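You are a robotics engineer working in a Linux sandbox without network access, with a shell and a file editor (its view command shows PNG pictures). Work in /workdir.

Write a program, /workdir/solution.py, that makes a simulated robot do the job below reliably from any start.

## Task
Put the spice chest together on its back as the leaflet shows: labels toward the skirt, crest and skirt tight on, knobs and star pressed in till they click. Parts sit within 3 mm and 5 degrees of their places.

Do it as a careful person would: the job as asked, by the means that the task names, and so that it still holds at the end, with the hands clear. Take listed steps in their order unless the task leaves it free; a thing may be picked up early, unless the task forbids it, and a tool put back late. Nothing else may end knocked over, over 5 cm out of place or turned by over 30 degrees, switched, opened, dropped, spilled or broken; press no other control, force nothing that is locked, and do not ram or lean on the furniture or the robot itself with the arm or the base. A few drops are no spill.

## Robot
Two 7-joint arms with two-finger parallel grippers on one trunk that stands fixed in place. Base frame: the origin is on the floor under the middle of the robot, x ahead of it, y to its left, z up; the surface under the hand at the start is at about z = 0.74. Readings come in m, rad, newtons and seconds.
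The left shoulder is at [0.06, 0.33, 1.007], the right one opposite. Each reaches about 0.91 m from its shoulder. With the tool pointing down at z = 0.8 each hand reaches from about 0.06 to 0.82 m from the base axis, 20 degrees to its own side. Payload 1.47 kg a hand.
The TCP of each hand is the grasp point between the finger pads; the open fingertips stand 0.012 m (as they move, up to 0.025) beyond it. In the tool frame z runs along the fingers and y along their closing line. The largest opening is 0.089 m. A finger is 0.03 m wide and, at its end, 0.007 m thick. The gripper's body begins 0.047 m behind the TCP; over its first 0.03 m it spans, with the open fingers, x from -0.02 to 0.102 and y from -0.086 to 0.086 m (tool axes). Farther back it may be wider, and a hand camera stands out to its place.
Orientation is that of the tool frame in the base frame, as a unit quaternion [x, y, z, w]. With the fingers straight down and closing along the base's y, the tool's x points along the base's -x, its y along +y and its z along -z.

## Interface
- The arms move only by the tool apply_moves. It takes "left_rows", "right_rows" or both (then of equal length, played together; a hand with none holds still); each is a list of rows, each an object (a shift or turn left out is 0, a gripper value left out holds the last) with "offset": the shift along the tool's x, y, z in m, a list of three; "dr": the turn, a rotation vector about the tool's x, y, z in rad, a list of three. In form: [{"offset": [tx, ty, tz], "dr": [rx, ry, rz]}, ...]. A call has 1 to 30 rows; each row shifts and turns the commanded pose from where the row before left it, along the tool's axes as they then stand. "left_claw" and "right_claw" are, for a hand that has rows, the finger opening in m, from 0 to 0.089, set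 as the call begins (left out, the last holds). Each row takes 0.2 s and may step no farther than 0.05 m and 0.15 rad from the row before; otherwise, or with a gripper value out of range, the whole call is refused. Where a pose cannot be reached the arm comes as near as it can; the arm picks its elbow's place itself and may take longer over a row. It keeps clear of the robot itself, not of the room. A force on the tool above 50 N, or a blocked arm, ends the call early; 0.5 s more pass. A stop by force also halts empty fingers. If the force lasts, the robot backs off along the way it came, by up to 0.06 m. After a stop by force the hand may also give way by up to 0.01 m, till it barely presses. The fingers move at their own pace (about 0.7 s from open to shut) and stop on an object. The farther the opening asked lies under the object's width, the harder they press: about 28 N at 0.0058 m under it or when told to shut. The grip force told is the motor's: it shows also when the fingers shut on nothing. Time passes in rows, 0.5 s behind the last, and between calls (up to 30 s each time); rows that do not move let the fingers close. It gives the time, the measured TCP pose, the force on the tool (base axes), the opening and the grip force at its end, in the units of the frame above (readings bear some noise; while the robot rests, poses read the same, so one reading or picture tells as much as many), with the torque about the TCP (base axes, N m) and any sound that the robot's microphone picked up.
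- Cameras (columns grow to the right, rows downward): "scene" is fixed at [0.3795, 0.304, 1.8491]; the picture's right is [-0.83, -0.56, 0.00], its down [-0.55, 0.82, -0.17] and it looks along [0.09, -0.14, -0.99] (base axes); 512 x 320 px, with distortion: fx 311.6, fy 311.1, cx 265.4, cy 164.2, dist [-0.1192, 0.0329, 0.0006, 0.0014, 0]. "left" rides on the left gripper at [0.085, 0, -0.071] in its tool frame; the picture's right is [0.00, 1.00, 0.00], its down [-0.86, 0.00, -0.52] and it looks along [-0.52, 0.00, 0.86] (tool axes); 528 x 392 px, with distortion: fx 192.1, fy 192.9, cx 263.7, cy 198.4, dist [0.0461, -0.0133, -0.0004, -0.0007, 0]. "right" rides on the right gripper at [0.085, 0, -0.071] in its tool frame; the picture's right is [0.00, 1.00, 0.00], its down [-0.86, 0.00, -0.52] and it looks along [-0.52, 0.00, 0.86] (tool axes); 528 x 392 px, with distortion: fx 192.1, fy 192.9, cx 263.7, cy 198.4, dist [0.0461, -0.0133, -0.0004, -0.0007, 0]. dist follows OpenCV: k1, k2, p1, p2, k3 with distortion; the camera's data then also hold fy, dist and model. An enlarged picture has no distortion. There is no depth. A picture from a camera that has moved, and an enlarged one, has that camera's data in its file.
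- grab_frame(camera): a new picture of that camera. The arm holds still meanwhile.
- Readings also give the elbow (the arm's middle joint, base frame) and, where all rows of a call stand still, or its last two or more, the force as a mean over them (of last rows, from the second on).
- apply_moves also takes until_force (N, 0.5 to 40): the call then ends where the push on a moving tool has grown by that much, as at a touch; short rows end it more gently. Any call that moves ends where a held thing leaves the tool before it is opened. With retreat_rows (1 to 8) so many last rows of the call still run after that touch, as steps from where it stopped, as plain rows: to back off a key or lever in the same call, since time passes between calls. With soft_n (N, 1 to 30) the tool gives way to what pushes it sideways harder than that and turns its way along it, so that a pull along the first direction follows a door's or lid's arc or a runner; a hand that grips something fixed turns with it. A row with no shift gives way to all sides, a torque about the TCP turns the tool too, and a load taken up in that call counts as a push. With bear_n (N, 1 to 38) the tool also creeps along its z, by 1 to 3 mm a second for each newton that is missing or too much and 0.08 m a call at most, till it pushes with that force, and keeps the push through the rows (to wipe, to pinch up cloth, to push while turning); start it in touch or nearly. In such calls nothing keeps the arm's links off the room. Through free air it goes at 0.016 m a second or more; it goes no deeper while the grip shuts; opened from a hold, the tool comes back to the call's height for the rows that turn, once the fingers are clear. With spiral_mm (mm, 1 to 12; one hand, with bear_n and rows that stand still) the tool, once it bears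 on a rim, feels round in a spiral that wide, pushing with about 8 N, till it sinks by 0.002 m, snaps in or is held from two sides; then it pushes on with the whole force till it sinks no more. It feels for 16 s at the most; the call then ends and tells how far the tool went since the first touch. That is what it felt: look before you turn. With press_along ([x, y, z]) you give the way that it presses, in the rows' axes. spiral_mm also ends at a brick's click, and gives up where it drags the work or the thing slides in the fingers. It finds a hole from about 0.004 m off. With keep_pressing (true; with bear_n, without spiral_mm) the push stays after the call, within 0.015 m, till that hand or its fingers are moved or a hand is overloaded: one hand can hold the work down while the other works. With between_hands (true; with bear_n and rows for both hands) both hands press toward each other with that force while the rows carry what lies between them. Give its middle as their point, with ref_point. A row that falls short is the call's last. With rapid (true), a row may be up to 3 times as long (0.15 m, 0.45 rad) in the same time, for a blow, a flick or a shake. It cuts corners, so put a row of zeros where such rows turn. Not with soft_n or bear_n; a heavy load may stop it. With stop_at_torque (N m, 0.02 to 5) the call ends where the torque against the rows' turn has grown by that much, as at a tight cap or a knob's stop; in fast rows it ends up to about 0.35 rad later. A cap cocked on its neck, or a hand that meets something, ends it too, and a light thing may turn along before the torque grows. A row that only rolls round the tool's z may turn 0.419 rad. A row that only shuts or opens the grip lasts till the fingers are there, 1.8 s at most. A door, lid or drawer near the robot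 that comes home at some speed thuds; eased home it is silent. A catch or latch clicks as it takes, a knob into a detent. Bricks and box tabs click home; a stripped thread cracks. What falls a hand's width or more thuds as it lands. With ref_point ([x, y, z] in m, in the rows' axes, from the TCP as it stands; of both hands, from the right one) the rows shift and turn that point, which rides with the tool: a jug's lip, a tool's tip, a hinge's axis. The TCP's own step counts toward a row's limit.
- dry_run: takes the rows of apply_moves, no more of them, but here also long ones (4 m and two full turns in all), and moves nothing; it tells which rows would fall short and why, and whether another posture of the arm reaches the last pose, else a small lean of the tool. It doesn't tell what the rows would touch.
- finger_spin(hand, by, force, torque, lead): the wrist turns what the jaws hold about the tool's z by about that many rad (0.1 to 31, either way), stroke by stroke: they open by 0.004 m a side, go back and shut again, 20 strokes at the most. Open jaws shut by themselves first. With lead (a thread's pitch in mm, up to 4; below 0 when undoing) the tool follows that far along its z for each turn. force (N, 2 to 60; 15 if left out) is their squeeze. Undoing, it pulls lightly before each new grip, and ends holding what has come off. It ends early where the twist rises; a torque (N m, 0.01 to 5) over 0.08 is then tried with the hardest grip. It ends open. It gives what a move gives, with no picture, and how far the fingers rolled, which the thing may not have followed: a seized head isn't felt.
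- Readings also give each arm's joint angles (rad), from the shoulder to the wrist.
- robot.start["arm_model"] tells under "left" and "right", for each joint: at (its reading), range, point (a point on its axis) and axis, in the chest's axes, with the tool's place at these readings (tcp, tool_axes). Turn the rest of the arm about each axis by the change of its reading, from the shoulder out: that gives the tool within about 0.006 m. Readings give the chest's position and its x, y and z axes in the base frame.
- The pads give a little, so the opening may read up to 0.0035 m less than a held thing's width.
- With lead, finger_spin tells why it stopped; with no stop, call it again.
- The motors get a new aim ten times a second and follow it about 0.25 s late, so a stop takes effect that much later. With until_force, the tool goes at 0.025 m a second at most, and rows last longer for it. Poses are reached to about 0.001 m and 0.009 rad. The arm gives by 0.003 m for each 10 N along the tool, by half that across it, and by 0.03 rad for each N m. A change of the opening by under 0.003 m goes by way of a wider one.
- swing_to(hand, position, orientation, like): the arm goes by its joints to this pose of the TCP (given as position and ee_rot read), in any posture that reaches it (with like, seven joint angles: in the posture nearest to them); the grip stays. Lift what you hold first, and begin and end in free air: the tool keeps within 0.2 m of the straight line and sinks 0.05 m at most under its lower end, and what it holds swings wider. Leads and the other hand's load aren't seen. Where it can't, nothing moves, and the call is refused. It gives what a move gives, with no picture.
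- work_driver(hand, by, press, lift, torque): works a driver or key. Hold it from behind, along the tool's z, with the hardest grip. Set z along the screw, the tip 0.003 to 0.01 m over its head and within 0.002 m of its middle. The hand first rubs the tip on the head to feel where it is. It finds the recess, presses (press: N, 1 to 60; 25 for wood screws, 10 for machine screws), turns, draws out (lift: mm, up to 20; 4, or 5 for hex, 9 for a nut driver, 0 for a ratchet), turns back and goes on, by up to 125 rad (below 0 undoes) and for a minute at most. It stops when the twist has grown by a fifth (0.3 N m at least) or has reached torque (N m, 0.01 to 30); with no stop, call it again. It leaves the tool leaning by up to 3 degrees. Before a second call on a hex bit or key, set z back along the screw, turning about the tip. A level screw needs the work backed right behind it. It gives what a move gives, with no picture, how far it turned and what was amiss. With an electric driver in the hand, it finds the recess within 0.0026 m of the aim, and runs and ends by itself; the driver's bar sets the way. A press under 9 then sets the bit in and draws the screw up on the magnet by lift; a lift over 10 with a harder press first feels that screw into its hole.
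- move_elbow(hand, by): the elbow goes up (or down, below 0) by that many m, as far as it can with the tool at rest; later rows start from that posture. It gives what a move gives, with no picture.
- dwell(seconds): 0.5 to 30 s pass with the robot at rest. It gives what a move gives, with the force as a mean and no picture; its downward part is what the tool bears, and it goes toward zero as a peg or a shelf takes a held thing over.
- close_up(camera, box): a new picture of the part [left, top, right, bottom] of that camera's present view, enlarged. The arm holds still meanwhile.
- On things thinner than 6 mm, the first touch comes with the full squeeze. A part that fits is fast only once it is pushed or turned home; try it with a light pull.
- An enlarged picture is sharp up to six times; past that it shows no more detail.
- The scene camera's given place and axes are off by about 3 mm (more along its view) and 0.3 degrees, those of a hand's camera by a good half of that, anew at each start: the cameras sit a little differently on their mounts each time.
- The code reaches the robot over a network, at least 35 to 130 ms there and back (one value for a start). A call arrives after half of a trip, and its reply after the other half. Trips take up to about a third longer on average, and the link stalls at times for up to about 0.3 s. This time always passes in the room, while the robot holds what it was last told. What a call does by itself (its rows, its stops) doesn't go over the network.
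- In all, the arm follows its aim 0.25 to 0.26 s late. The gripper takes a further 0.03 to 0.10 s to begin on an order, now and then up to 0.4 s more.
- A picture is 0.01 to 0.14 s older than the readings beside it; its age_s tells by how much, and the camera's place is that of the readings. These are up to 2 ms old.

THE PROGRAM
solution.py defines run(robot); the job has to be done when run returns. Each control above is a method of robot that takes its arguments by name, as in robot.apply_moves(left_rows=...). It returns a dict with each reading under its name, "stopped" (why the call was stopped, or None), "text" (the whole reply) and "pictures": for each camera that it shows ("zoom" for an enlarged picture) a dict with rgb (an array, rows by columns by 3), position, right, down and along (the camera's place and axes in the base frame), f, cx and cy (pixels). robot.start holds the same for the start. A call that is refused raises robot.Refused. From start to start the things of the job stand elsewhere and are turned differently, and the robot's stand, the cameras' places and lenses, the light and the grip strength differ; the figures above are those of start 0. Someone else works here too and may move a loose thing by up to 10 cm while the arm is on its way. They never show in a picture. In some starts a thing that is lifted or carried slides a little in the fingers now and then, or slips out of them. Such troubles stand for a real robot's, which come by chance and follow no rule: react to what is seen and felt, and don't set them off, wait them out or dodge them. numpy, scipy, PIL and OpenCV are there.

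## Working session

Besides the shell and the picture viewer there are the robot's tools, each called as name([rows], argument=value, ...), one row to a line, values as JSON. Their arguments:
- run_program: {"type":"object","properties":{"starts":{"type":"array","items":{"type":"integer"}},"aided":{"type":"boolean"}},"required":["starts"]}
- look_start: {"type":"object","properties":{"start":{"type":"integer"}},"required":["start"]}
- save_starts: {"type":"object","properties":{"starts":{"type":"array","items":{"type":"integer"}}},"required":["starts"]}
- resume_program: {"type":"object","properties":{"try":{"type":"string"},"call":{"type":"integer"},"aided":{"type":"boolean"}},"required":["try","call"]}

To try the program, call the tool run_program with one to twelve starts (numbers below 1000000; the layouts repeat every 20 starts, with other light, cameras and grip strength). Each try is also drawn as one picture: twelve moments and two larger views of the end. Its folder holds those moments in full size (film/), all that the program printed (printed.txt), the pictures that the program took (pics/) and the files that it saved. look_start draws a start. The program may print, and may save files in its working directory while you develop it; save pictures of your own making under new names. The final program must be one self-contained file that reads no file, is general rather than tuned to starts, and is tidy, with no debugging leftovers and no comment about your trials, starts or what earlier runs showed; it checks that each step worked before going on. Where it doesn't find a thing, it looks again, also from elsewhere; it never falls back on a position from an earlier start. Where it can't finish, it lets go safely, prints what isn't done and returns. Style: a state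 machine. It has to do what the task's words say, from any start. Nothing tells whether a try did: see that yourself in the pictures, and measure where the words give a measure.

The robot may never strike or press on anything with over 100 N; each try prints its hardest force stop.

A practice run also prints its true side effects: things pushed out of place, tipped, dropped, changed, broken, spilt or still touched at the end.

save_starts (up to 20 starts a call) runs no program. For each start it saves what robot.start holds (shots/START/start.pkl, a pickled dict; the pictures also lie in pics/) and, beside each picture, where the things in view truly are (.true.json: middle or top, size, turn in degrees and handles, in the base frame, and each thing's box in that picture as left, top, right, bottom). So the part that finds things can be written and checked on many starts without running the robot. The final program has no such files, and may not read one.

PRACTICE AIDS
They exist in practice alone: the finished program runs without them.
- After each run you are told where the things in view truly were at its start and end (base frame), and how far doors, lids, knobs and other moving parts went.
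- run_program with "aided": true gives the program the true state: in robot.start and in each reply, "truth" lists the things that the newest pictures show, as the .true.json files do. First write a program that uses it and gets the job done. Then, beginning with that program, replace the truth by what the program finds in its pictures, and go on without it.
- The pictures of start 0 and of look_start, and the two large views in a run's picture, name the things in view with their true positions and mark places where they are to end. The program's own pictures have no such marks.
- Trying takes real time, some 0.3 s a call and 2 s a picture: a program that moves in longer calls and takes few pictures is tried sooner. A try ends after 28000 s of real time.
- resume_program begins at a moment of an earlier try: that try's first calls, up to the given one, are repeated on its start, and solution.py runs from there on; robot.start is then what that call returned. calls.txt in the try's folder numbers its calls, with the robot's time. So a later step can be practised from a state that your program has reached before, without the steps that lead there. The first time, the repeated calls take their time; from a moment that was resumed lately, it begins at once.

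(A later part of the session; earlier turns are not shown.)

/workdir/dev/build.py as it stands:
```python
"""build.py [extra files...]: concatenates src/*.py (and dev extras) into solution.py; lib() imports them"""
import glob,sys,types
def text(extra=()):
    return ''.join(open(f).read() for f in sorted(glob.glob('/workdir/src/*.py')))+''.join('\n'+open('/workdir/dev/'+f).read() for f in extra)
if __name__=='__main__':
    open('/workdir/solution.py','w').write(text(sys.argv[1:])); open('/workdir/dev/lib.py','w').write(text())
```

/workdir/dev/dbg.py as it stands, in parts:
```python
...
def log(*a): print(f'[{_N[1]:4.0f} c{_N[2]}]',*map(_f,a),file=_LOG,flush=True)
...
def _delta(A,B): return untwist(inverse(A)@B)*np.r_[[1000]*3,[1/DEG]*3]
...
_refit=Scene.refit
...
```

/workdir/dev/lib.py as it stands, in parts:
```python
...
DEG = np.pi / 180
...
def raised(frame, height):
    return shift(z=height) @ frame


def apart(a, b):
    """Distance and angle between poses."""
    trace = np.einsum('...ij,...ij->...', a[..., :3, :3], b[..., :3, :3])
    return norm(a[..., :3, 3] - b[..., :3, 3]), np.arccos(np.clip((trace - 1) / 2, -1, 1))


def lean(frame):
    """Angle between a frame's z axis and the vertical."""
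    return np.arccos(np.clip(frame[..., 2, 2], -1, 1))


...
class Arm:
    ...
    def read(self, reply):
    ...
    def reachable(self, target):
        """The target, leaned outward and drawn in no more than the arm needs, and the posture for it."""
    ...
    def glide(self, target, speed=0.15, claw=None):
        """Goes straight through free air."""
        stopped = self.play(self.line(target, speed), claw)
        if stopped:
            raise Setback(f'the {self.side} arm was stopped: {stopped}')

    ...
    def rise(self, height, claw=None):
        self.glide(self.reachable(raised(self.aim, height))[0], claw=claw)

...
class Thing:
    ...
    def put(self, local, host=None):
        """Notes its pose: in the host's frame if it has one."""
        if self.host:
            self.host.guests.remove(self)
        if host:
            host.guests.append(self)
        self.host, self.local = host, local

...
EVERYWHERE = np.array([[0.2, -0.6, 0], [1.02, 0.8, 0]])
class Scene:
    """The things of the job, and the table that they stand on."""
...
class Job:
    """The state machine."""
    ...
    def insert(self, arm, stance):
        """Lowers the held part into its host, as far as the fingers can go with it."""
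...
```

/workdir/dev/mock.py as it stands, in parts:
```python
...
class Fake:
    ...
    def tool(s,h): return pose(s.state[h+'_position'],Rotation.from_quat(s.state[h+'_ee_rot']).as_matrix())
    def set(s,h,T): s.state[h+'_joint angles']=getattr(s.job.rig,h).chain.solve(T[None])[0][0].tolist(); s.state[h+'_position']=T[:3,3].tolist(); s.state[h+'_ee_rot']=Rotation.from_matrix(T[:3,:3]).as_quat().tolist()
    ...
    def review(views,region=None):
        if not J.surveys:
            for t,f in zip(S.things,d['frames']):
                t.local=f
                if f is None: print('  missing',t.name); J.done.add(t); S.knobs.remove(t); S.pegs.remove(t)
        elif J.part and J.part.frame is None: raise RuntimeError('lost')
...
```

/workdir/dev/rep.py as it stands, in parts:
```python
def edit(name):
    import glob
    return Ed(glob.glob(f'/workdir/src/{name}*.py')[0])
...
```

```bash
cd /workdir; cat src/65_planner.py; cat dev/dbg.py dev/tail.py
```

```text
# ---------------------------------------------------------------------------------------------
# Planning: which arm takes a part in which grip, and where it puts it down on the way
# ---------------------------------------------------------------------------------------------

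GRIP_ROOM, TIGHT_ROOM = 15 * MM, 7 * MM     # how much wider than a part the fingers open
NO_WAY = 20.0                               # costs are counted in moves of a part; this many mean never
BOARD_GAPS = np.array([40, 43, 46, 50]) * MM
CASE_ZONE = ((-114, -77, -9), (114, 77, 99))    # zones are boxes in the case's frame, in millimetres


@dataclass(eq=False)
class Spot:
    """A pose for a part, in its host's frame if it has one."""
    local: np.ndarray
    host: Thing = None
    depth: float = 0.0          # how deep the part goes into the host
    drop: float = 0.0           # how far above this pose it may be let go
    cost: float = 0.0
    room: float = TIGHT_ROOM
    open_side: tuple = (0, 0, 0)    # the side from which the hand's camera sees the host best

    @property
    def frame(self):
        return self.host.frame @ self.local if self.host else self.local


@dataclass
class Stance:
    """How an arm stands to take a part from a spot, or to leave it there."""
    arm: Arm
    grip: Grip
    spot: Spot
    twin: np.ndarray
    lift: float                 # how far above the spot the fingers have to stop
    cost: float

    @property
    def tool(self):
        return self.spot.frame @ self.twin @ self.grip.tool

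    @property
    def opening(self):
        return min(self.grip.width + self.spot.room, Arm.WIDEST)


class Surroundings:
    """What a hand has to keep clear of, and what a pose of the tool costs there."""

    def __init__(self, scene, but=()):
        heights = scene.heights(but)
        self.close, self.near = Relief.grown(heights, 2 * MM), Relief.grown(heights, 6 * MM)
        self.unknown = scene.unknown

    @staticmethod
    def strain(arm, tools):
        """Costs of tool poses for an arm, going by the poses alone."""
        slant, stretch = lean(tools @ DOWN), arm.chain.stretch(tools)
        cost = 0.35 * slant ** 2 + 0.4 * slant ** 4 + 8 * np.maximum(stretch - 0.94, 0)
        cost += 0.3 * np.maximum(-tools[..., 2, 0], 0)
        return np.where((slant < 78 * DEG) & (stretch < 1.03) & (np.abs(tools[..., 2, 1]) < 0.25), cost, np.inf)

    @staticmethod
    def detour(arm, tools):
        """Small costs for poses that are far from where the tool is now."""
        distance, angle = apart(tools, arm.aim)
        return 0.02 * (distance + angle) + 0.05 * ((distance > 0.12) | (angle > 0.2))

    def clearance(self, tools, width, opening):
        """How far the hand has to be lifted from each pose to be clear, and the cost of cramped ones."""
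        hand = Hand.at(opening)
        fingers = place(tools, hand.finger_points + (fingertip(width) - fingertip(opening)) * Z)
        palm = place(tools, hand.palm_points)
        lift = np.maximum(Relief.depth(self.close, fingers) + 1 * MM, Relief.depth(self.near, palm) + 4 * MM)
        cramped = Relief.depth(self.near, fingers) > np.maximum(lift, 0) + 2 * MM
        trespass = np.maximum(Relief.depth(self.unknown, fingers), Relief.depth(self.unknown, palm) + 10 * MM)
        return np.maximum(lift, 0), 0.12 * cramped + 30 * np.maximum(trespass, 0)

    def best_way(self, arms, ways, width=0.0):
        """Of some ways for the tool (rows of poses), the clear one that suits an arm best, with that arm."""
        lift, cramped = self.clearance(ways, width, width)
        cramped[lift > 0] = np.inf
        costs = np.array([(self.strain(arm, ways) + self.detour(arm, ways) + cramped).mean(-1) for arm in arms])
        for arm, row in zip(arms, costs):
            if arm.load:
                load = place(ways @ inverse(arm.hold.tool), arm.load.shape.edges[:, 0])
                row[Relief.depth(np.maximum(self.near, self.unknown), load).max(-1) > -20 * MM] = np.inf
            tried = np.argsort(row)[:30]
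            good = arm.chain.solve(ways[tried].reshape(-1, 4, 4))[1].reshape(len(tried), -1).all(-1)
            row[np.setdiff1d(np.arange(len(row)), tried[good])] = np.inf
        if np.isinf(costs.min()):
            raise Setback('no hand gets there')
        side, way = np.unravel_index(costs.argmin(), costs.shape)
        return arms[side], ways[way]


class Routes:
    """All ways to bring a part from its starts, or from the hand that holds it, over stops to its goals.

    Costs have the axes spot, twin, grip and arm. They begin as rough ones; clearance and reach are only
    worked out round the cheapest route, again and again, till that route is sound.
    """

    def __init__(self, part, arms, surroundings, starts, stops, goals, shunned):
        self.part, self.arms, self.surroundings = part, arms, surroundings
        self.spots = [*starts, *stops, *goals]
        self.is_start, self.is_stop, self.is_goal = np.repeat(np.eye(3, dtype=bool), [len(starts), len(stops), len(goals)], 1)
        self.holder = next((arm for arm in arms if arm.load is part), None)
        self.grips = [*part.kind.grips] + ([self.holder.hold] if self.holder else [])
        frames = np.array([spot.frame for spot in self.spots])
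        self.tools = frames[:, None, None] @ (part.kind.twins[:, None] @ np.array([grip.tool for grip in self.grips]))
        costs = np.stack([surroundings.strain(arm, self.tools) for arm in arms], -1)
        for i, grip in enumerate(self.grips):
            costs[:, :, i] += np.array([grip.cost + shunned.get((grip, arm), 0) for arm in arms]) / 2
            costs[:, :, i][place(self.tools[:, :, i], Hand.at(grip.width).corners)[..., 2].min(-1) < TABLE] = np.inf
        open_sides = np.array([spot.frame[:3, :3] @ spot.open_side for spot in self.spots])[:, None, None]
        costs += 0.4 * np.maximum(-np.sum(open_sides * self.tools[..., :3, 0], -1, keepdims=True), 0)
        detours = np.stack([surroundings.detour(arm, self.tools) for arm in arms], -1)
        is_start, is_goal = self.is_start[:, None, None, None], self.is_goal[:, None, None, None]
        is_held = np.arange(len(self.grips))[:, None] >= len(part.kind.grips)
        self.take = np.where(is_goal | is_held, np.inf, costs + detours * is_start)
        self.leave = np.where(is_start, np.inf, costs + detours * is_held)
        self.lifts, self.checked = np.zeros(costs.shape), np.isinf(costs)

    def check(self, entry):
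        """Works out the true costs of an entry, and of the most promising others at its spot."""
        index, spot = entry[0], self.spots[entry[0]]
        waiting = np.where(self.checked[index], np.inf, np.minimum(self.take[index], self.leave[index]))
        waiting[:, entry[2], entry[3]] -= 2
        waiting[entry[1:]] = -NO_WAY
        chosen = np.argsort(waiting, None)[:min(120, np.isfinite(waiting).sum())]
        twin, grip, side = np.unravel_index(chosen, waiting.shape)
        tools, widths = self.tools[index, twin, grip], np.array([self.grips[i].width for i in grip])
        lift, cost = np.zeros((2, len(chosen)))
        for width in np.unique(widths):
            these = widths == width
            lift[these], cost[these] = self.surroundings.clearance(tools[these], width, min(width + spot.room, Arm.WIDEST))
        cost[lift > spot.drop] = np.inf
        for i, arm in enumerate(self.arms):
            these = (side == i) & np.isfinite(cost)
            if these.any():
                both = np.r_[tools[these], raised(tools[these], max(spot.depth + 0.01, 0.025))]
                cost[these] += np.where(arm.chain.solve(both)[1].reshape(2, -1).all(0), 0, np.inf)
        entries = index, twin, grip, side
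        self.take[entries] += np.where(lift > 0, np.inf, cost)
        self.leave[entries] += cost + 10 * lift
        self.lifts[entries], self.checked[entries] = lift, True

    def trace(self, must_stop):
        """The cost of the cheapest route as things stand, and its entries: by turns to take and to leave."""
        fees = np.array([spot.cost for spot in self.spots])[:, None, None]
        take, leave = self.take.min(1), self.leave.min(1) + fees
        onward = np.where(self.is_goal, 0, NO_WAY)
        for _ in range(4):
            departures = take + 1 + (leave + onward[:, None, None]).min(0)
            onward = np.minimum(onward, departures.min((1, 2)))
        arrivals = leave + onward[:, None, None]
        first = np.where(self.is_goal[:, None, None] & must_stop, np.inf, arrivals)
        entries = []
        if self.holder:
            grip, side = len(self.grips) - 1, self.arms.index(self.holder)
            cost = first[:, grip, side].min()
        else:
            options = np.where(self.is_start[:, None, None], take + fees + first.min(0), np.inf)
            (spot, grip, side), cost = np.unravel_index(options.argmin(), options.shape), options.min()
            entries.append((spot, self.take[spot, :, grip, side].argmin(), grip, side))
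        for ends in [first] + [arrivals] * 4:
            spot = ends[:, grip, side].argmin()
            entries.append((spot, self.leave[spot, :, grip, side].argmin(), grip, side))
            if not 0 < onward[spot] < NO_WAY:
                break
            grip, side = np.unravel_index(departures[spot].argmin(), departures[spot].shape)
            entries.append((spot, self.take[spot, :, grip, side].argmin(), grip, side))
        return cost, entries

    def next_stance(self, must_stop, limit):
        """The first stance of the cheapest sound route, if that costs less than the limit."""
        for _ in range(150):
            cost, entries = self.trace(must_stop)
            if not cost < limit:
                break
            doubtful = [entry for entry in entries if not self.checked[entry]]
            if not doubtful:
                spot, twin, grip, side = entries[0]
                return Stance(self.arms[side], self.grips[grip], self.spots[spot], self.part.kind.twins[twin],
                              self.lifts[entries[0]], cost)
            for entry in doubtful:
                self.check(entry)
        return None


class Planner:
    """Chooses where the case should lie, and how each part gets to its place."""

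    def __init__(self, scene, arms):
        self.scene, self.arms = scene, arms
        self.reserved = []          # zones that are kept free: pairs of a pose and a box in it
        self.shunned = {}

    def plan(self, part, goals, must_stop=False):
        """The next stance for a part on its way to one of the goals, or None if there is no way."""
        with part.by_itself():
            surroundings = Surroundings(self.scene, [part])
        starts = [] if part.held else self.starts(part)

        def search(stops, limit):
            if stops or goals:
                routes = Routes(part, self.arms, surroundings, starts, stops, goals, self.shunned)
                return routes.next_stance(must_stop, limit)

        return search([], 1.1) or search(self.stops(part), np.inf if part.held or must_stop else NO_WAY)

    @staticmethod
    def starts(part):
        """The part's pose, and those that closing fingers can push it into."""
        axis, most = part.kind.give if lean(part.frame) < 0.2 else (part.frame[2, :3], 30)
        pivot = pose(part.shape.middle)
        return [Spot(part.frame @ pivot @ turn(axis, share * most * DEG) @ inverse(pivot),
                     cost=cost + 0.2 * (share != 0) + 0.6 * abs(share), room=room + 0.045 * abs(share) * most * DEG)
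                for share in (np.linspace(-1, 1, 7) if most else [0])
                for room, cost in ((GRIP_ROOM, 0), (TIGHT_ROOM, 0.2))]

    def stops(self, part):
        """Spots where a part can wait: in the rack or the peg board, and on the free table."""
        scene, kind = self.scene, part.kind
        spots = []
        if part in scene.dividers:
            spots = [Spot(shift(0, slot * MM, 8 * MM), scene.rack, 14 * MM, room=GRIP_ROOM) for slot in RACK_SLOTS]
        if part in scene.pegs:
            spots = [Spot(shift(x * MM, y * MM, STAND_TOP - PEG) @ spin, scene.stand, PEG, 3 * MM, room=GRIP_ROOM)
                     for x, y in STAND_HOLES for spin in turn(Z, np.arange(0, 72, 24 if part is scene.star else 72) * DEG)]
        spots = [spot for spot in spots if spot.host.frame is not None
                 and all(norm(guest.local[:2, 3] - spot.local[:2, 3]) > 0.02 for guest in spot.host.guests)]

        free = scene.bare & (scene.heights([part]) <= TABLE)
        everywhere = Relief.points(np.s_[:, :], TABLE)
        for frame, zone in self.reserved:
            free &= ~within(place(inverse(raised(frame, -part.shape.corners[:, 2].max())), everywhere), zone)
        room = Relief.inside(free)
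        places, roomy = everywhere[::5, ::5].reshape(-1, 3), room[::5, ::5].ravel()
        farther = np.max([norm((places - arm.chain.shoulder)[:, :2]) for arm in self.arms], 0)
        worth = np.minimum(roomy, part.shape.radius + 0.025) - 0.15 * np.maximum(farther - 0.6, 0)
        worth[roomy < min(part.shape.radius, 0.035)] = -np.inf
        for _ in range(12):
            if np.isinf(worth.max()) or not kind.steady:
                break
            middle = places[worth.argmax()]
            worth[norm(places - middle) < 0.06] = -np.inf
            rests = kind.rests[list(kind.steady if lean(part.frame) > 0.2 else kind.steady[:1])]
            rests = pose(-place(rests, part.shape.middle[None])[:, 0] * (1, 1, 0)) @ rests
            frames = product(pose(middle), round_the_clock(8), rests)
            margins = room[Relief.cells(place(frames, part.shape.edges[::3, 0]))].min(-1)
            spots += [Spot(frame, drop=4 * MM * (part in scene.pegs), room=GRIP_ROOM,
                           cost=0.3 * (lean(frame) > 0.2) + 15 * max(0.025 - margin, 0))
                      for frame, margin in zip(frames, margins) if margin > 7 * MM]
        return spots

    def lane(self, board, gap=BOARD_GAPS[2]):
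        """The zones in which a board is put down before the case, and in which fingers and knuckles stand behind it."""
        side = 1 if board is self.scene.crest else -1
        end = 65 + (gap + board.shape.corners[:, 1].max()) / MM
        return [((-half, side * 65, floor), (half, side * (end + behind), 99))
                for half, behind, floor in ((110, 3, -9), (26, 45, -9), (58, 58, 38))]

    def blockers(self, site, zones, but=()):
        """For a pose of the case, or many: whether each loose part reaches into these zones of it."""
        scene, blocking = self.scene, {}
        for thing in scene.standing([scene.case, *scene.fixtures, *but]):
            outline = thing.shape.edges[::len(thing.shape.edges) // 40, 0]
            points = place(inverse(site) @ thing.frame, outline)
            blocking[thing] = np.any([within(points, zone).any(-1) for zone in zones], 0)
        return blocking

    def sites(self):
        """Poses for the case with room for both boards, the cheapest first, and which of them leave it where it is."""
        scene = self.scene
        grid = Relief.points(Relief.window(np.array([[0.3, -0.2], [0.8, 0.55]]), stride=8), TABLE).reshape(-1, 3)
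        sites = np.r_[scene.case.frame @ scene.case.kind.twins, product(pose(grid), round_the_clock(24))]
        staying = np.arange(len(sites)) < 2
        main = min(self.arms, key=lambda arm: norm(arm.chain.shoulder - scene.long.middle))
        farthest = np.array([[-85, -40, 0], [85, -40, 0], [-85, 40, 0], [85, 40, 0], [0, 190, 0], [0, -168, 0]]) * MM
        spans = norm((place(sites, farthest) - main.chain.shoulder)[..., :2])
        fit = (spans.max(-1) < np.where(staying, 0.71, 0.69)) & (spans.min(-1) > 0.28)
        fixed = np.maximum(scene.heights(set(scene.things) - set(scene.fixtures)), scene.unknown - 10 * MM) > TABLE
        lanes = self.lane(scene.crest) + self.lane(scene.skirt)
        for zone, needs_table in zip([CASE_ZONE, *lanes[::3], *lanes[1::3]], (True, True, True, False, False)):
            (left, near, _), (right, end, _) = np.multiply(zone, MM)
            points = np.stack(np.meshgrid(np.linspace(left, right, 12), np.linspace(near, end, 8), 0), -1).reshape(-1, 3)
            scaled = points * np.where(staying[fit], 0.95, 1.02)[:, None, None]
            fit[fit] = ~(fixed | (needs_table & ~scene.bare))[Relief.cells(place(sites[fit], scaled))].any(-1)
        sites, staying = sites[fit], staying[fit]
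        costs = 1.3 * ~staying + 6 * np.maximum(spans[fit].max(-1) - 0.66, 0)
        under, beside = self.blockers(sites, [CASE_ZONE]), self.blockers(sites, lanes)
        for thing in under:
            handing_over = np.min([np.interp(norm((thing.middle - arm.chain.shoulder)[:2]), (0.7, 0.82), (0, 0.8))
                                   + np.interp(norm((sites[:, :3, 3] - arm.chain.shoulder)[:, :2]), (0.64, 0.78), (0, 0.8))
                                   for arm in self.arms], 0)
            in_lane = beside[thing] * (0.4 if thing in scene.boards else 1)
            costs += np.max([1.2 * (under[thing] & ~staying), in_lane, np.minimum(handing_over, 0.8)], 0)
        order = np.argsort(costs)
        return sites[order], staying[order]


def within(points, zone):
    """Which points lie in a box that is given by two corners, in millimetres."""
    low, high = np.sort(zone, 0) * MM
    return ((low < points) & (points < high)).all(-1)
# ---- development instrumentation (not part of the final program)
import pickle as _pk, time as _tm
_LOG=open('log.txt','w'); _T0=_tm.time(); _N=[0,0.0,0]; _J=[None]; _TRUTH=[None]
def _f(x):
    if isinstance(x,np.ndarray): return '('+' '.join(f'{v:.1f}' for v in x.ravel())+')'
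    return f'{x:.2f}' if isinstance(x,(float,np.floating)) else str(x)
def log(*a): print(f'[{_N[1]:4.0f} c{_N[2]}]',*map(_f,a),file=_LOG,flush=True)
def _show(T): return None if T is None else np.r_[T[:3,3]*1000,np.arctan2(T[1,0],T[0,0])/DEG,lean(T)/DEG]
def _delta(A,B): return untwist(inverse(A)@B)*np.r_[[1000]*3,[1/DEG]*3]
_call=Rig.call
def _logged(self,control,**k):
    try: r=_call(self,control,**k)
    except self.robot.Refused as e: log('    REFUSED',control,str(e)[:200]); raise
    _N[1]=r['time']; _N[2]+=1
    extra=[l for l in r['text'].split('\n') if l.strip() and not l.startswith(('time','left_','right_','chest','left joints','right joints'))]
    h='left' if 'left_rows' in k or k.get('hand')=='left' else 'right'
    if r['stopped'] or extra or 'until_force' in k or k.get(h+'_claw')==0:
        a=getattr(self,h); st=_J[0].stance
        log('    .',control[:5],h[0],len(k.get(h+'_rows',[])),(r['stopped'] or '')[:70],[e[:110] for e in extra if not r['stopped'] or r['stopped'] not in e] or '','F',a.force,'T',a.torque*10,'w',a.width*1000,
            'off',(a.tool[:3,3]-st.tool[:3,3])*1000 if st and (st.spot.host is None or st.spot.host.frame is not None) else '')
    return r
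Rig.call=_logged
def _state():
    S=_J[0].scene; return [(t.local,t.host and S.things.index(t.host),t.held) for t in S.things]
_view=Arm.view
def _saved(self,picture):
    v=_view(self,picture); _N[0]+=1; _N[2]+=1; v.id=_N[0]
    d=dict(picture); d['rgb']=cv2.imencode('.png',picture['rgb'])[1]; d['cam']=self.side; d['truth']=_TRUTH[0]; d['time']=_N[1]; d['lens']=(self.lens.error,self.lens.table); d['things']=_state()
    d['state']={a.side+k:x for a in self.rig.arms for k,x in (('_grip_width',a.width),('_position',a.tool[:3,3]),('_ee_rot',Rotation.from_matrix(a.tool[:3,:3]).as_quat()))}
    _pk.dump(d,open(f'v{_N[0]:03d}.pkl','wb')); return v
Arm.view=_saved
_refit=Scene.refit
def _refit_logged(self,thing,views,frame=None,**k):
    f=_refit(self,thing,views,frame,**k)
    if frame is None and (len(views)<3 or not(f and f.good)): log('    fit',thing.name,'v',views[-1].id,*(('ok' if f.good else 'BAD',f.outline,f.colour,_delta(thing.frame,f.frame)) if f else ('UNSEEN',)))
    return f
Scene.refit=_refit_logged
_inhand=Scene.fit_in_hand
def _inhand_logged(self,thing,view,tool):
    f=_inhand(self,thing,view,tool); log('    hand',thing.name,'v',view.id,'ok' if f.good else 'BAD',f.outline,f.colour,_delta(thing.frame,f.frame),'lean',lean(f.frame)/DEG); return f
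Scene.fit_in_hand=_inhand_logged
_ident=Scene.identify
def _ident_logged(self,thing,views):
    a=thing.frame; r=_ident(self,thing,views)
    if r and (apart(a,thing.frame)[0]>.004 or apart(a,thing.frame)[1]>.15): log('    now',thing.name,_show(thing.frame))
    return r
Scene.identify=_ident_logged
_review=Scene.review
def _review_logged(self,views,region=EVERYWHERE):
    a=[t.local for t in self.things]; _review(self,views,region)
    for t,b in zip(self.things,a):
        if t.host is None and (b is None or t.local is None or apart(b,t.local)[0]>.004): log('    found',t.name,_show(t.local))
Scene.review=_review_logged
_note=Job.note
def _note_logged(self,setback,state):
    log('SETBACK',self.part and self.part.name,':',setback); self.setbacks[self.part]+=1
    return state if self.setbacks[self.part]<=_PATIENCE and _N[1]<_LIMIT else State.STOP
Job.note=_note_logged; _PATIENCE=6; _LIMIT=1500
def _wrap(name):
    f=getattr(Job,name)
    def g(self):
        _J[0]=self; st=self.stance; t0=_tm.process_time()
        if name in('approach','carry','press','push','search','survey','inspect','recover','stop'): log(name.upper(),self.part and self.part.name)
        if name in('grip','place'): log(name.upper(),self.part.name,st.arm.side[0],'tool',_show(st.tool@DOWN),'lift',st.lift*1000,'open',st.opening*1000,'cost',st.cost,st.spot.host.name if st.spot.host else 'table','GOAL'*(st.spot in self.goals))
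        try: return f(self)
        finally:
            if _tm.process_time()-t0>6: log('    cpu',name,_tm.process_time()-t0)
            if name=='survey': _pk.dump({'frames':[t.local for t in self.scene.things],'bare':self.scene.bare,'unknown':self.scene.unknown},open(f'scene{self.surveys}.pkl','wb'))
    setattr(Job,name,g)
for _s in State: _wrap(_s.name.lower())
class _Spy:
    """records the truth of aided runs beside the views"""
    def __init__(s,r): s._r=r; s.start=r.start; s.Refused=r.Refused; _pk.dump({k:v for k,v in r.start.items()},open('start.pkl','wb'))
    def __getattr__(s,n):
        f=getattr(s._r,n)
        def g(**k):
            r=f(**k)
            if 'truth' in r and r.get('pictures'): _TRUTH[0]=r['truth']
            return r
        return g
_run=run
def run(robot):
    import traceback
    try: _run(_Spy(robot))
    except Exception: log('CRASH',traceback.format_exc()); print('CRASH, see log')
    log('cpu',_tm.process_time(),'wall',_tm.time()-_T0)
```

```bash
cd /workdir; cat dev/mock.py; cat dev/lg.sh dev/summ.py
```

```text
"""oracle mock: python mock.py 0,1,2 [v]"""
import os; os.environ['OMP_NUM_THREADS']='1'
from vt import *
import lib,sys,traceback
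V=len(sys.argv)>2
class Refused(Exception): pass
class Fake:
    Refused=Refused
    def __init__(s,n):
        f=run_dir(n)+'/start.pkl'
        s.start=pickle.load(open(f if os.path.exists(f) else f'/workdir/shots/{n}/start.pkl','rb')); s.state={k:v for k,v in s.start.items() if k.startswith(('left_','right_'))}
        s.t=0; s.calls=0; s.pics=0; s.job=None; s.warn=[]
    def tool(s,h): return pose(s.state[h+'_position'],Rotation.from_quat(s.state[h+'_ee_rot']).as_matrix())
    def set(s,h,T): s.state[h+'_joint angles']=getattr(s.job.rig,h).chain.solve(T[None])[0][0].tolist(); s.state[h+'_position']=T[:3,3].tolist(); s.state[h+'_ee_rot']=Rotation.from_matrix(T[:3,:3]).as_quat().tolist()
    def reply(s,text=''): s.calls+=1; s.t+=.1; return {**s.state,'stopped':None,'text':text,'time':s.t}
    def check(s,h,path,what):
        J=s.job; arm=getattr(J.rig,h)
        good=arm.chain.solve(path[-1:])[1]
        if not good.all(): s.warn.append(f'{s.now} {what} {h} unreachable {show(path[-1]@DOWN)}')
        if J.scene.bare is None or s.now in('PLACE','PRESS','PUSH'): return
        but=[J.part] if s.now=='GRIP' and J.part else []
        with (J.part.by_itself() if but and not J.part.held else contextlib.nullcontext()): H=J.scene.heights(but)
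        hd=Hand.at(s.state[h+'_grip_width']); pts=np.r_[hd.finger_points,hd.palm_points]
        if arm.load and s.now!='GRIP': pts=np.r_[pts,place(inverse(arm.hold.tool),arm.load.shape.edges[:,0])]
        d=Relief.depth(H,place(path,pts))[1:].max(initial=-1); u=Relief.depth(J.scene.unknown,place(path,pts))[1:].max(initial=-1)
        if d>0.0005 or u>0.0005: s.warn.append(f'{s.now} {J.part and J.part.name} {what} {h} hits {d*1000:.1f} unknown {u*1000:.1f}')
    def apply_moves(s,**k):
        h='left' if 'left_rows' in k else 'right'; T=s.tool(h); P=[T]; text=''
        for r in k[h+'_rows']:
            if norm(np.array(r['offset']))>.05 or norm(np.array(r['dr']))>.15: raise RuntimeError('row too long')
            T=T@twist(np.r_[r['offset'],r['dr']]); P.append(T); s.t+=max(.2,norm(np.array(r['offset']))/.025 if 'until_force' in k else 0)
        s.t+=.5
        if h+'_claw' in k:
            c=k[h+'_claw']; s.state[h+'_grip_width']=s.job.stance.grip.width if c==0 and s.now=='GRIP' else c; s.t+=.4*(len(P)==2)
        s.check(h,np.array(P),'rows'); s.set(h,T)
        if s.now=='PRESS': text='heard: snap'
        return s.reply(text)
    def swing_to(s,hand,position,orientation,like):
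        arm=getattr(s.job.rig,hand); q0=arm.chain.solve(s.tool(hand)[None])[0][0]; q1=np.array(like)
        s.check(hand,arm.chain.forward(np.linspace(q0,q1,20))[0],'swing'); s.t+=1.2+np.abs(q1-q0).max()/.9
        s.set(hand,pose(position,Rotation.from_quat(orientation).as_matrix())); return s.reply()
    def pic(s,h):
        p=dict(s.start['pictures'][h]); F=s.tool(h)@getattr(s.job.rig,h).mount
        p['position'],p['right'],p['down'],p['along']=F[:3,3],F[:3,0],F[:3,1],F[:3,2]; s.pics+=1; s.t+=.8; return p
    def grab_frame(s,camera): return {'pictures':{camera:s.pic(camera)}}
    def close_up(s,camera,box): return {'pictures':{'zoom':s.pic(camera)}}
def trial(n):
    d=pickle.load(open(f'/tmp/scene{n}.pkl','rb')); R=Fake(n); J=R.job=Job(R); S=J.scene
    def map_table(views): S.bare,S.unknown=d['bare'],d['unknown']
    def review(views,region=None):
        if not J.surveys:
            for t,f in zip(S.things,d['frames']):
                t.local=f
                if f is None: print('  missing',t.name); J.done.add(t); S.knobs.remove(t); S.pegs.remove(t)
        elif J.part and J.part.frame is None: raise RuntimeError('lost')
    S.map_table,S.review=map_table,review
    S.confirm=S.identify=lambda t,v: True
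    S.refit=lambda t,v,frame=None,**k: Fit(t.frame,1,1)
    S.fit_in_hand=lambda t,v,tool: Fit(t.frame,1,1)
    lib.calibrate=lambda *a: True
    moves=[]; cpu=collections.Counter()
    for st in State:
        def wrapper(f=getattr(J,st.name.lower()),st=st):
            R.now=st.name; t0=time.process_time()
            if st is State.PLACE:
                c=J.stance; moves.append(f"{J.part.name.split()[0]}{'' if c.spot in J.goals else '*'}:{c.arm.side[0]}{round(lean(c.tool@DOWN)/DEG) or ''}"+(f"^{c.lift*1000:.0f}" if c.lift else ''))
            if st is State.GRIP: c=J.stance; moves.append(f"<{round(lean(c.tool@DOWN)/DEG) or ''}"+(f"/{c.spot.cost:.1f}" if c.spot.cost else '')+'>')
            try: return f()
            finally:
                dt=time.process_time()-t0; cpu[st.name]+=dt
                if V and (dt>1 or sys.argv[2]=='vv'): print('   ',st.name,J.part and J.part.name,round(dt,1))
        setattr(J,st.name.lower(),wrapper)
    try: J.run()
    except Exception: traceback.print_exc(limit=-4)
    print(n,'time',round(R.t),'calls',R.calls,'pics',R.pics,'cpu',{k:round(v) for k,v in cpu.items() if v>2}); print('  ',' '.join(moves).replace('> ','>').replace('<>',''))
    for w in R.warn[:6]: print('   !',w)
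    if len(R.warn)>6: print('   ! ...',len(R.warn))
    return J
if __name__=='__main__':
    for n in map(int,sys.argv[1].split(',')): trial(n)
#!/bin/bash
# lg.sh RUN from,to
sed -n "$2p" /workdir/runs/$1/log.txt | sed 's/stopped in row \([0-9]*\) ([a-z]* hand): the force on the tool changed by as much/STOP\1/; s/     */ /g; s/\. apply/./; s/-0\.0/0/g; s/0\.0\([ )]\)/0\1/g' | cut -c1-${3:-150}
"""summ.py NNN: setbacks and ends of the tries of a run"""
import glob,sys,re
for d in sorted(glob.glob(f'/workdir/runs/{sys.argv[1]}_*'),key=lambda d:int(d.split('start')[1])):
    L=open(d+'/log.txt').read().splitlines(); print('==',d.split('/')[-1],L[-1][:60],open(d+'/printed.txt').read().strip()[-90:])
    for i,l in enumerate(L):
        if 'SETBACK' in l: print(f'  {i+1}:',l.replace('SETBACK ','')[:150])
        if 'CRASH' in l: print('\n'.join(L[i:i+40][-9:-1]))
```

```bash
cd /workdir; cat dev/rep.py; cat > /tmp/e1.py <<'EOF'
import sys; sys.path.insert(0,'/workdir/dev')
from rep import edit
with edit('80') as r:
    r("np.radians([0, -45, -90, -135, 180])","np.radians([0, 45, 90, 135, 180])")
    r("""            self.done -= set(scene.pegs)
""","""            self.done -= set(scene.pegs)
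            self.pressed -= set(scene.pegs)
""")
    r("""        self.done.discard(thing)
        thing.put(None)""","""        self.done.discard(thing)
        self.pressed.discard(thing)
        thing.put(None)""")
with edit('50') as r:
    r("""    def rise(self, height, claw=None):
        self.glide(self.reachable(raised(self.aim, height))[0], claw=claw)""","""    def rise(self, height):
        self.glide(self.reachable(raised(self.aim, height))[0])""")
EOF
python /tmp/e1.py
python - <<'EOF'
import re
p='/workdir/dev/mock.py'; s=open(p).read()
s=s.replace("""    def review(views,region=None):
        if not J.surveys:""","""    def review(views,region=None):
        if J.surveys and J.part and J.part.frame is None: raise RuntimeError('lost')
    def hunt_lost(views,region=None):
        if not J.surveys:""").replace("""        elif J.part and J.part.frame is None: raise RuntimeError('lost')
    S.map_table,S.review=map_table,review""","""    S.map_table,S.review,S.hunt_lost,S.adjust=map_table,review,hunt_lost,lambda *a: None""")
open(p,'w').write(s)
p='/workdir/dev/dbg.py'; s=open(p).read()
a=s.index('_refit=Scene.refit'); z=s.index('_inhand=Scene')
s=s[:a]+'''_refit=Scene.refit; _track=Scene.track; _IN=[0]
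def _fitlog(tag,thing,views,f):
    if len(views)<3 or not(f and f.good): log('    '+tag,thing.name,'v',views[-1].id,*(('ok' if f.good else 'BAD',f.outline,f.colour,_delta(thing.frame,f.frame)) if f else ('UNSEEN',)))
def _refit_logged(self,thing,views,frame=None,**k):
    f=_refit(self,thing,views,frame,**k)
    if frame is None and not _IN[0]: _fitlog('fit',thing,views,f)
    return f
def _track_logged(self,thing,views,least=0.06):
    _IN[0]=1; f=_track(self,thing,views,least); _IN[0]=0
    if least<.1 or f and (not f.good or apart(f.frame,thing.frame)[0]>.002): _fitlog('trk',thing,views,f)
    return f
Scene.refit=_refit_logged; Scene.track=_track_logged
'''+s[z:]
s=s.replace("""_note=Job.note""","""_hunt=Scene.hunt_lost
def _hunt_logged(self,views,region=EVERYWHERE):
    a=[t for t in self.things if t.host is None and t.local is None]; _hunt(self,views,region)
    if len(a)>10: log('    first hunt; missing',[t.name for t in a if t.local is None],'tipped',[(t.name,round(lean(t.local)/DEG)) for t in a if t.local is not None and lean(t.local)>.2])
Scene.hunt_lost=_hunt_logged
_note=Job.note""")
s=s.replace("""(a.tool[:3,3]-st.tool[:3,3])*1000 if st and""","""(a.tool[:3,3]-st.tool[:3,3])*1000 if _NOW[0] not in('press','push') and st and""").replace("""st.spot.host.frame is not None) else '')""","""st.spot.host.frame is not None) else a.tool[:3,3]*1000)""")
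s=s.replace("_J=[None];","_J=[None]; _NOW=[''];").replace("_J[0]=self; st=self.stance;","_J[0]=self; _NOW[0]=name; st=self.stance;")
open(p,'w').write(s)
EOF
python dev/build.py dbg.py tail.py; python dev/build.py; cd dev; ls /tmp/scene*.pkl; (timeout 500 python -u mock.py 3 > /tmp/m3.txt 2>&1 &  timeout 500 python -u mock.py 9 > /tmp/m9.txt 2>&1; wait); cat /tmp/m3.txt /tmp/m9.txt
```

```text
def edit(name):
    import glob
    return Ed(glob.glob(f'/workdir/src/{name}*.py')[0])
class Ed:
    def __init__(s,p): s.p=p; s.s=open(p).read()
    def __enter__(s): return s
    def __exit__(s,t,*a):
        if t is None: open(s.p,'w').write(s.s)
    def __call__(s,a,b):
        assert s.s.count(a)==1,(s.s.count(a),a); s.s=s.s.replace(a,b)
    def between(s,a,z,b):
        i=s.s.index(a); j=s.s.index(z,i) if z else len(s.s); s.s=s.s[:i]+b+s.s[j:]
/tmp/scene0.pkl
/tmp/scene1.pkl
/tmp/scene10.pkl
/tmp/scene14.pkl
/tmp/scene2.pkl
/tmp/scene3.pkl
/tmp/scene4.pkl
/tmp/scene5.pkl
/tmp/scene6.pkl
/tmp/scene7.pkl
/tmp/scene8.pkl
/tmp/scene9.pkl
The spice chest is put together.
3 time 696 calls 320 pics 126 cpu {'SURVEY': 3, 'CHOOSE': 10, 'APPROACH': 13, 'GRIP': 4, 'CARRY': 13, 'PLACE': 6, 'PUSH': 6, 'PRESS': 9}
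   case:l long:l short:l^22 short:l^22 skirt:l crest:l green:l^7 blue:l^8 <15>red:r15^23 cream:r^8 <30>yellow:r30^26 brown:r^20 star:l knob:l <15>knob:r15 knob:r knob:r <15>knob:l15 <15>knob:r15
The spice chest is put together.
9 time 685 calls 318 pics 129 cpu {'SURVEY': 2, 'CHOOSE': 9, 'APPROACH': 11, 'GRIP': 5, 'CARRY': 12, 'PLACE': 6, 'PUSH': 5, 'PRESS': 8}
   case:l <15>long:l15 short:l^22 short:l^22 crest:l skirt:l blue:l^7 <30>brown:l30^14 <15>red:l15^11 yellow:l^8 <30>cream:l30^26 <30>green*:r30 green:l^20 star:l knob:l knob:l <30>knob:r30^3 knob:l <45>knob:r45 knob:l
```

```bash
cd /workdir; cat src/40_vision.py
```

```text
# ---------------------------------------------------------------------------------------------
# Vision
# ---------------------------------------------------------------------------------------------

TONE_LOW, TONE_STEP, TONE_BINS = np.array([-2.2, -0.5, -1.5]), np.array([0.1, 0.03, 0.035]), (32, 62, 62)


def colour_table():
    """For each bin of tones: how well it agrees with each colour of the palette, from -1 to 1."""
    tones = TONE_LOW + (np.indices(TONE_BINS).reshape(3, -1).T + 0.5) * TONE_STEP
    distance = np.stack([norm((tones - mean) / spread) for mean, spread in PALETTE.values()], -1)
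    nearest = np.minimum(distance.min(-1, keepdims=True), 3.5)
    agreement = np.clip(1 - (distance - nearest) / 1.2, -1, 1)
    return np.c_[agreement, np.zeros(len(tones))].astype(np.float32)


AGREEMENT = colour_table()


def tones_of(rgb):
    mix = np.array([[1 / 3, 1 / 3, 1 / 3], [1, -1, 0], [0, -1, 1]], np.float32)
    return cv2.transform(np.log(rgb.astype(np.float32) + 6), mix)


def sample(image, pixels):
    """Interpolated values of an image at pixels (n, m, 2)."""
    return cv2.remap(image, np.float32(pixels), None, cv2.INTER_LINEAR, borderMode=cv2.BORDER_REPLICATE)


@dataclass(eq=False)
class Lens:
    """What is learnt about a camera: how it really sits on its mount, and how it sees the table top."""
    error: np.ndarray = field(default_factory=lambda: np.eye(4))
    table: np.ndarray = field(default_factory=lambda: np.array([4.7, -0.17, 0.09]))


class View:
    """One picture with its camera, and the hands and their loads as they stood at the time."""

    COARSE = 4

    def __init__(self, picture, lens):
        self.rgb, self.lens = picture['rgb'], lens
        self.hands, self.loads = [], {}
        axes = np.c_[picture['right'], picture['down'], picture['along']]
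        self.given = pose(picture['position'], Rotation.from_matrix(axes).as_matrix())
        self.focal = np.array([picture['f'], picture.get('fy', picture['f'])])
        self.centre = np.array([picture['cx'], picture['cy']])
        self.distortion = np.array(picture.get('dist', np.zeros(5)), float)
        self.size = np.array(self.rgb.shape[1::-1])
        self.cache = {}

    @property
    def frame(self):
        return self.given @ self.lens.error

    def remember(self, key, make):
        if key not in self.cache:
            self.cache[key] = make()
        return self.cache[key]

    def project(self, points):
        """Pixels of points, and which of them lie in the picture."""
        frame = self.frame
        local = (points - frame[:3, 3]) @ frame[:3, :3]
        depth = np.maximum(local[..., 2], 1e-3)
        x, y = np.clip(local[..., 0] / depth, -1.6, 1.6), np.clip(local[..., 1] / depth, -1.6, 1.6)
        if self.distortion.any():
            k1, k2, p1, p2, k3 = self.distortion
            r = x * x + y * y
            gain = 1 + r * (k1 + r * (k2 + r * k3)) + 2 * (p1 * y + p2 * x)
            x, y = x * gain + p2 * r, y * gain + p1 * r
        u, v = x * self.focal[0] + self.centre[0], y * self.focal[1] + self.centre[1]
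        inside = (local[..., 2] > 0.02) & (u > 1) & (v > 1) & (u < self.size[0] - 2) & (v < self.size[1] - 2)
        return np.stack([u, v], -1), inside

    def local_rays(self, pixels):
        matrix = np.array([[self.focal[0], 0, self.centre[0]], [0, self.focal[1], self.centre[1]], [0, 0, 1]])
        flat = cv2.undistortPoints(np.reshape(pixels, (-1, 1, 2)).astype(float), matrix, self.distortion)
        return unit(np.c_[flat[:, 0], np.ones(len(flat))]).reshape(np.shape(pixels)[:-1] + (3,))

    def grain(self, point):
        """The size of a pixel at that point."""
        return abs((point - self.frame[:3, 3]) @ self.frame[:3, 2]) / self.focal[0]

    def tones(self):
        return cv2.GaussianBlur(tones_of(self.rgb), (0, 0), 0.7)

    def table_tones(self, expected, tolerance):
        """The tones of those pixels that probably show the table top."""
        tones = tones_of(self.rgb[:self.size[1] * 3 // 4:5, ::5]).reshape(-1, 3)
        return tones[(np.abs(tones - expected) < (0.9, tolerance, tolerance)).all(-1)]

    def bins(self):
        """Each pixel's row in the table of colours."""
        def make():
            table = self.table_tones(self.lens.table, 0.06)
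            level = np.percentile(table[:, 0], 60) if len(table) > 400 else self.lens.table[0]
            reference = np.r_[np.clip(level, self.lens.table[0] - 0.2, self.lens.table[0] + 0.4), self.lens.table[1:]]
            index = ((self.tones() - np.float32(reference + TONE_LOW)) / np.float32(TONE_STEP)).astype(np.int32)
            return np.ravel_multi_index(np.moveaxis(index, -1, 0), TONE_BINS, mode='clip').astype(np.int32)
        return self.remember('bins', make)

    def layer(self, body, frame):
        """A coarse rendering of one body: its window in the picture, distances and colours."""
        def make():
            grid = np.stack(np.meshgrid(*[np.arange(0, n, self.COARSE) + 1.5 for n in self.size]), -1)
            rays = self.remember('rays', lambda: np.float32(self.local_rays(grid)))
            eye = inverse(frame) @ self.frame
            towards = (body.middle - eye[:3, 3]) @ eye[:3, :3]
            cone = np.sqrt(1 - (body.radius / norm(towards)) ** 2) if norm(towards) > body.radius else -1
            cells = np.flatnonzero(rays @ unit(towards) > cone)
            hits = body.pierce(eye[:3, 3], rotate(eye, rays.reshape(-1, 3)[cells]))
            hits[hits < 0] = np.inf
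            met = np.isfinite(hits).any(-1)
            return cells[met], hits[met].min(-1), body.tints[hits[met].argmin(-1)]
        return self.remember((body, (inverse(frame) @ self.frame).tobytes()), make)

    def backdrop(self, others):
        """Coarse pictures of the distance to, and the colour of, the robot and other known things."""
        shape = tuple(-(-self.size[::-1] // self.COARSE))
        distance, tint = np.full(shape, 9.0, np.float32), np.full(shape, -1)
        for body, frame in self.hands + others:
            cells, near, colours = self.layer(body, frame)
            front = near < distance.flat[cells]
            distance.flat[cells[front]], tint.flat[cells[front]] = near[front], colours[front]
        return cv2.erode(distance, np.ones((3, 3), np.uint8)), tint


class Edges(NamedTuple):
    """Points on a shape's edges, and for each the edges that a picture shows near to it."""
    points: np.ndarray
    across: np.ndarray          # the way across the edge
    offsets: np.ndarray         # distances along that way
    strength: np.ndarray        # how clear an edge lies at each distance
    outline: np.ndarray         # whether the point is on an outline
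    grain: np.ndarray           # the size of a pixel there

    @classmethod
    def join(cls, many):
        return cls(*map(np.concatenate, zip(*many)))

    def motions(self, centre, axes):
        """How each point moves across its edge with shifts along, and turns about, axes through a centre."""
        return np.c_[self.across @ axes, np.cross(self.points - centre, self.across) @ axes]

    def settle(self, motions, reach, slack, change):
        """The step of some numbers, which should stay within about the slack, that brings the points onto edges.

        Also tells how well each point then lies on one. The numbers have already moved by the change.
        """
        finest, step = np.maximum(0.3 * MM, 0.55 * self.grain), np.zeros(len(slack))
        for share in (0.7, 0.5, 0.35, 0.25, 0.15, 0.1, 0.1):
            miss = self.offsets - (motions @ step)[:, None]
            pull = self.strength * np.exp(-0.5 * (miss / np.maximum(share * reach, finest)[:, None]) ** 2)
            mass = pull.sum(-1) + 1e-9
            weight = mass / (mass + 0.3) * np.where(self.outline, 1, 0.5) / (3 * finest) ** 2
            step += np.linalg.solve(motions.T @ (weight[:, None] * motions) + np.diag(slack ** -2.0),
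                                    motions.T @ (weight * np.sum(pull * miss, -1) / mass) - (change + step) / slack ** 2)
        return step, np.max(self.strength * np.exp(-0.5 * (miss / (1.6 * finest[:, None])) ** 2), -1)


class Sight:
    """A view as it is used to find one thing among known others."""

    def __init__(self, view, others):
        self.view, self.eye = view, view.frame[:3, 3]
        self.distance, self.tint = view.backdrop(others)

    def lookup(self, points):
        """For points: pixel rows and columns, whether they can be seen, and the colour known behind."""
        pixels, inside = self.view.project(points)
        column, row = np.moveaxis(np.where(inside[..., None], pixels + 0.5, 0).astype(int), -1, 0)
        cell = row // View.COARSE, column // View.COARSE
        return row, column, inside & (norm(points - self.eye) < self.distance[cell] + 4 * MM), self.tint[cell]

    def agreement(self, points, tints):
        """How well the colours at points agree with those given, and where that says anything."""
        row, column, seen, behind = self.lookup(points)
        telling = seen & (behind != tints)
        return AGREEMENT[self.view.bins()[row, column], tints] * telling, telling

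    def coverage(self, shape, poses):
        """For each pose, roughly: the agreeing less the disagreeing share of the surface."""
        eyes = place(inverse(poses), self.eye[None])
        faces, tints = shape.faces[::3], shape.face_tints[::3]
        facing = np.maximum(np.sum(unit(eyes - shape.middle) * faces[:, 1], -1), 0)
        return np.average(self.agreement(place(poses, faces[:, 0]), tints)[0], -1, facing + 1e-6)

    def visible_edges(self, shape, frame):
        """The edge samples that the shape doesn't hide itself, and which of all are on an outline."""
        eye = place(inverse(frame), self.eye[None])[0]
        point, tangent, first, second = np.swapaxes(shape.edges, 0, 1)
        outline = np.sum((eye - point) * first, -1) * np.sum((eye - point) * second, -1) < 0
        chosen = np.flatnonzero((outline | shape.sharp) & (norm(np.cross(unit(eye - point), tangent)) > 0.3))
        return chosen[shape.shows(point[chosen], eye)], outline

    def probes(self, shape, frame):
        """Points of the shape that should show a colour (weight over 0) and points round it that should not."""
        eye = place(inverse(frame), self.eye[None])[0]
        facing = np.sum(unit(eye - shape.faces[:, 0]) * shape.faces[:, 1], -1)
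        faces = np.flatnonzero(facing > 0.1)
        faces = faces[shape.shows(shape.faces[faces, 0], eye)]
        edges, outline = self.visible_edges(shape, frame)
        edges = edges[outline[edges]][::2]
        point, tangent, first, second = np.swapaxes(shape.edges[edges], 0, 1)
        out = unit(np.cross(point - eye, tangent))
        out *= np.sign(np.sum(out * (first + second), -1, keepdims=True)) * (1.2 * MM + 0.02 * shape.radius)
        rim = np.isinf(shape.pierce(eye, point + out - eye)).all(-1)
        band = np.full(rim.sum(), 0.5 / max(rim.sum(), 1))
        return (np.concatenate([shape.faces[faces, 0], (point - out)[rim], (point + out)[rim]]),
                np.concatenate([shape.face_tints[faces], shape.edge_tints[edges][rim], shape.edge_tints[edges][rim]]),
                np.concatenate([facing[faces] / facing[faces].sum(), band, -band]))

    def colour_match(self, shape, frame):
        """The agreeing less the disagreeing share of the visible surface, and the share that tells anything."""
        points, tints, weights = self.probes(shape, frame)
        agreement, telling = self.agreement(place(frame, points), tints)
        return agreement @ np.maximum(weights, 0) / 1.5, telling @ np.maximum(weights, 0) / 1.5

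    def edge_profiles(self, shape, frame, reach):
        """The shape's visible edges with what the picture shows across them; None if there are hardly any."""
        chosen, outline = self.visible_edges(shape, frame)
        world, tangent = place(frame, shape.edges[:, 0]), shape.edges[:, 1]
        chosen = chosen[self.lookup(world[chosen])[2]]
        if len(chosen) < 6:
            return None
        world, tangent = world[chosen], rotate(frame, tangent[chosen])
        across = unit(np.cross(world - self.eye, tangent))
        grain = max(self.view.grain(world.mean(0)), reach / 14)
        offsets = np.linspace(-1, 1, 41) * (reach + 2 * grain)
        line = world[:, None] + offsets[:, None] * across[:, None]
        tones = self.view.remember('tones', self.view.tones)
        profile = np.mean([sample(tones, self.view.project(line + s * grain * tangent[:, None])[0])
                           for s in (-0.8, 0.8)], 0)
        width = 0.6 * grain / (offsets[1] - offsets[0])
        slope = ndimage.gaussian_filter1d(profile, width, axis=1, order=1, mode='nearest') * 3.5 * width
        step = norm(slope * (1, 1.6, 1.6))
        peak = (step >= ndimage.maximum_filter1d(step, 3, axis=1)) & (np.abs(offsets) < offsets[-1] - grain)
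        strength = peak * step ** 2 / (step ** 2 + 0.07 ** 2)
        rise, bend = np.gradient(step, axis=1), np.diff(step, 2, axis=1, prepend=0, append=0)
        fine = np.clip(-rise / np.minimum(bend, -1e-6), -0.5, 0.5) * (offsets[1] - offsets[0])
        return Edges(world, across, offsets + fine, strength, outline[chosen], np.full(len(chosen), grain))


@dataclass
class Fit:
    """A pose, with how well the pictures bear it out."""
    frame: np.ndarray
    outline: float = 0.0        # the share of its edges that were found
    colour: float = 0.0         # the agreement of its colours
    pinned: float = 0.0         # the share of its edges found, counting those that fix the pose

    @property
    def merit(self):
        return self.outline + 0.4 * self.colour

    @property
    def good(self):
        return self.outline > 0.5 and self.colour > -0.15 and self.merit > 0.73

    @property
    def sure(self):
        """Good enough for a thing that wasn't expected there."""
        return self.outline > 0.55 and self.colour > 0.2 and self.merit > 0.78


CONVINCING = 0.97


def about(centre, axes, change):
    """The motion that shifts and turns by the change, in these axes and about this centre."""
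    pivot = pose(centre, axes)
    return pivot @ twist(change) @ inverse(pivot)


def fit_edges(shape, frame, sights, axes, slack, reaches=(4 * MM, 1.5 * MM)):
    """Moves a pose, by about the slack (six numbers in those axes), till the shape's edges lie on the pictures'."""
    start, change = frame, np.zeros(6)
    centre = place(start, shape.middle[None])[0]
    for reach in reaches:
        profiles = [found for found in (sight.edge_profiles(shape, frame, reach) for sight in sights) if found]
        if not profiles:
            return Fit(start)
        edges = Edges.join(profiles)
        motions = edges.motions(centre, axes)
        step, found = edges.settle(motions, reach, slack, change)
        change += step
        frame = about(centre, axes, change) @ start
    agreeing, telling = np.sum([sight.colour_match(shape, frame) for sight in sights], 0)
    return Fit(frame, np.average(found, weights=np.where(edges.outline, 1, 0.3)), agreeing / (telling + 0.05),
               np.average(found, weights=norm(motions * slack) ** 2))


def distinct(shape, poses, scores, count, spacing):
    """The best of the poses, leaving out those that bring the shape near to where a better one has it."""
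    marks = place(poses, shape.middle + shape.radius * np.array([X, Y, Z, -X]) * 0.7)
    chosen, scores = [], scores.copy()
    while len(chosen) < count and np.isfinite(scores.max()):
        chosen.append(scores.argmax())
        scores[norm(marks - marks[chosen[-1]]).max(-1) < spacing] = -np.inf
    return poses[chosen]


def match_colours(shape, poses, sights, axes, free, step, count):
    """Climbs from the best of the poses, along three free motions, to where the colours agree most."""
    moves = np.zeros((27, 6))
    moves[:, free] = list(itertools.product((0, -1, 1), repeat=3))
    moves[:, 3:] /= shape.radius
    steps = step * 0.65 ** np.arange(max(2, np.log(0.9 * MM / step) / np.log(0.65)))
    rough = np.sum([sight.coverage(shape, poses) for sight in sights], 0)
    peaks, heights = [], []
    for frame in distinct(shape, poses, rough, 2 * count, 1.5 * step):
        for i, size in enumerate(steps):
            if i % 3 == 0:
                probes = [sight.probes(shape, frame) for sight in sights]
            tried = about(place(frame, shape.middle[None])[0], axes, moves * size) @ frame
            scores = np.sum([sight.agreement(place(tried, points), tints)[0] @ weights
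                             for sight, (points, tints, weights) in zip(sights, probes)], 0)
            frame = tried[scores.argmax()]
        peaks.append(frame)
        heights.append(scores.max())
    return distinct(shape, np.array(peaks), np.array(heights), count, 3 * MM)
```

```bash
cd /workdir; python dev/build.py dbg.py tail.py
```

```text
(no output)
```

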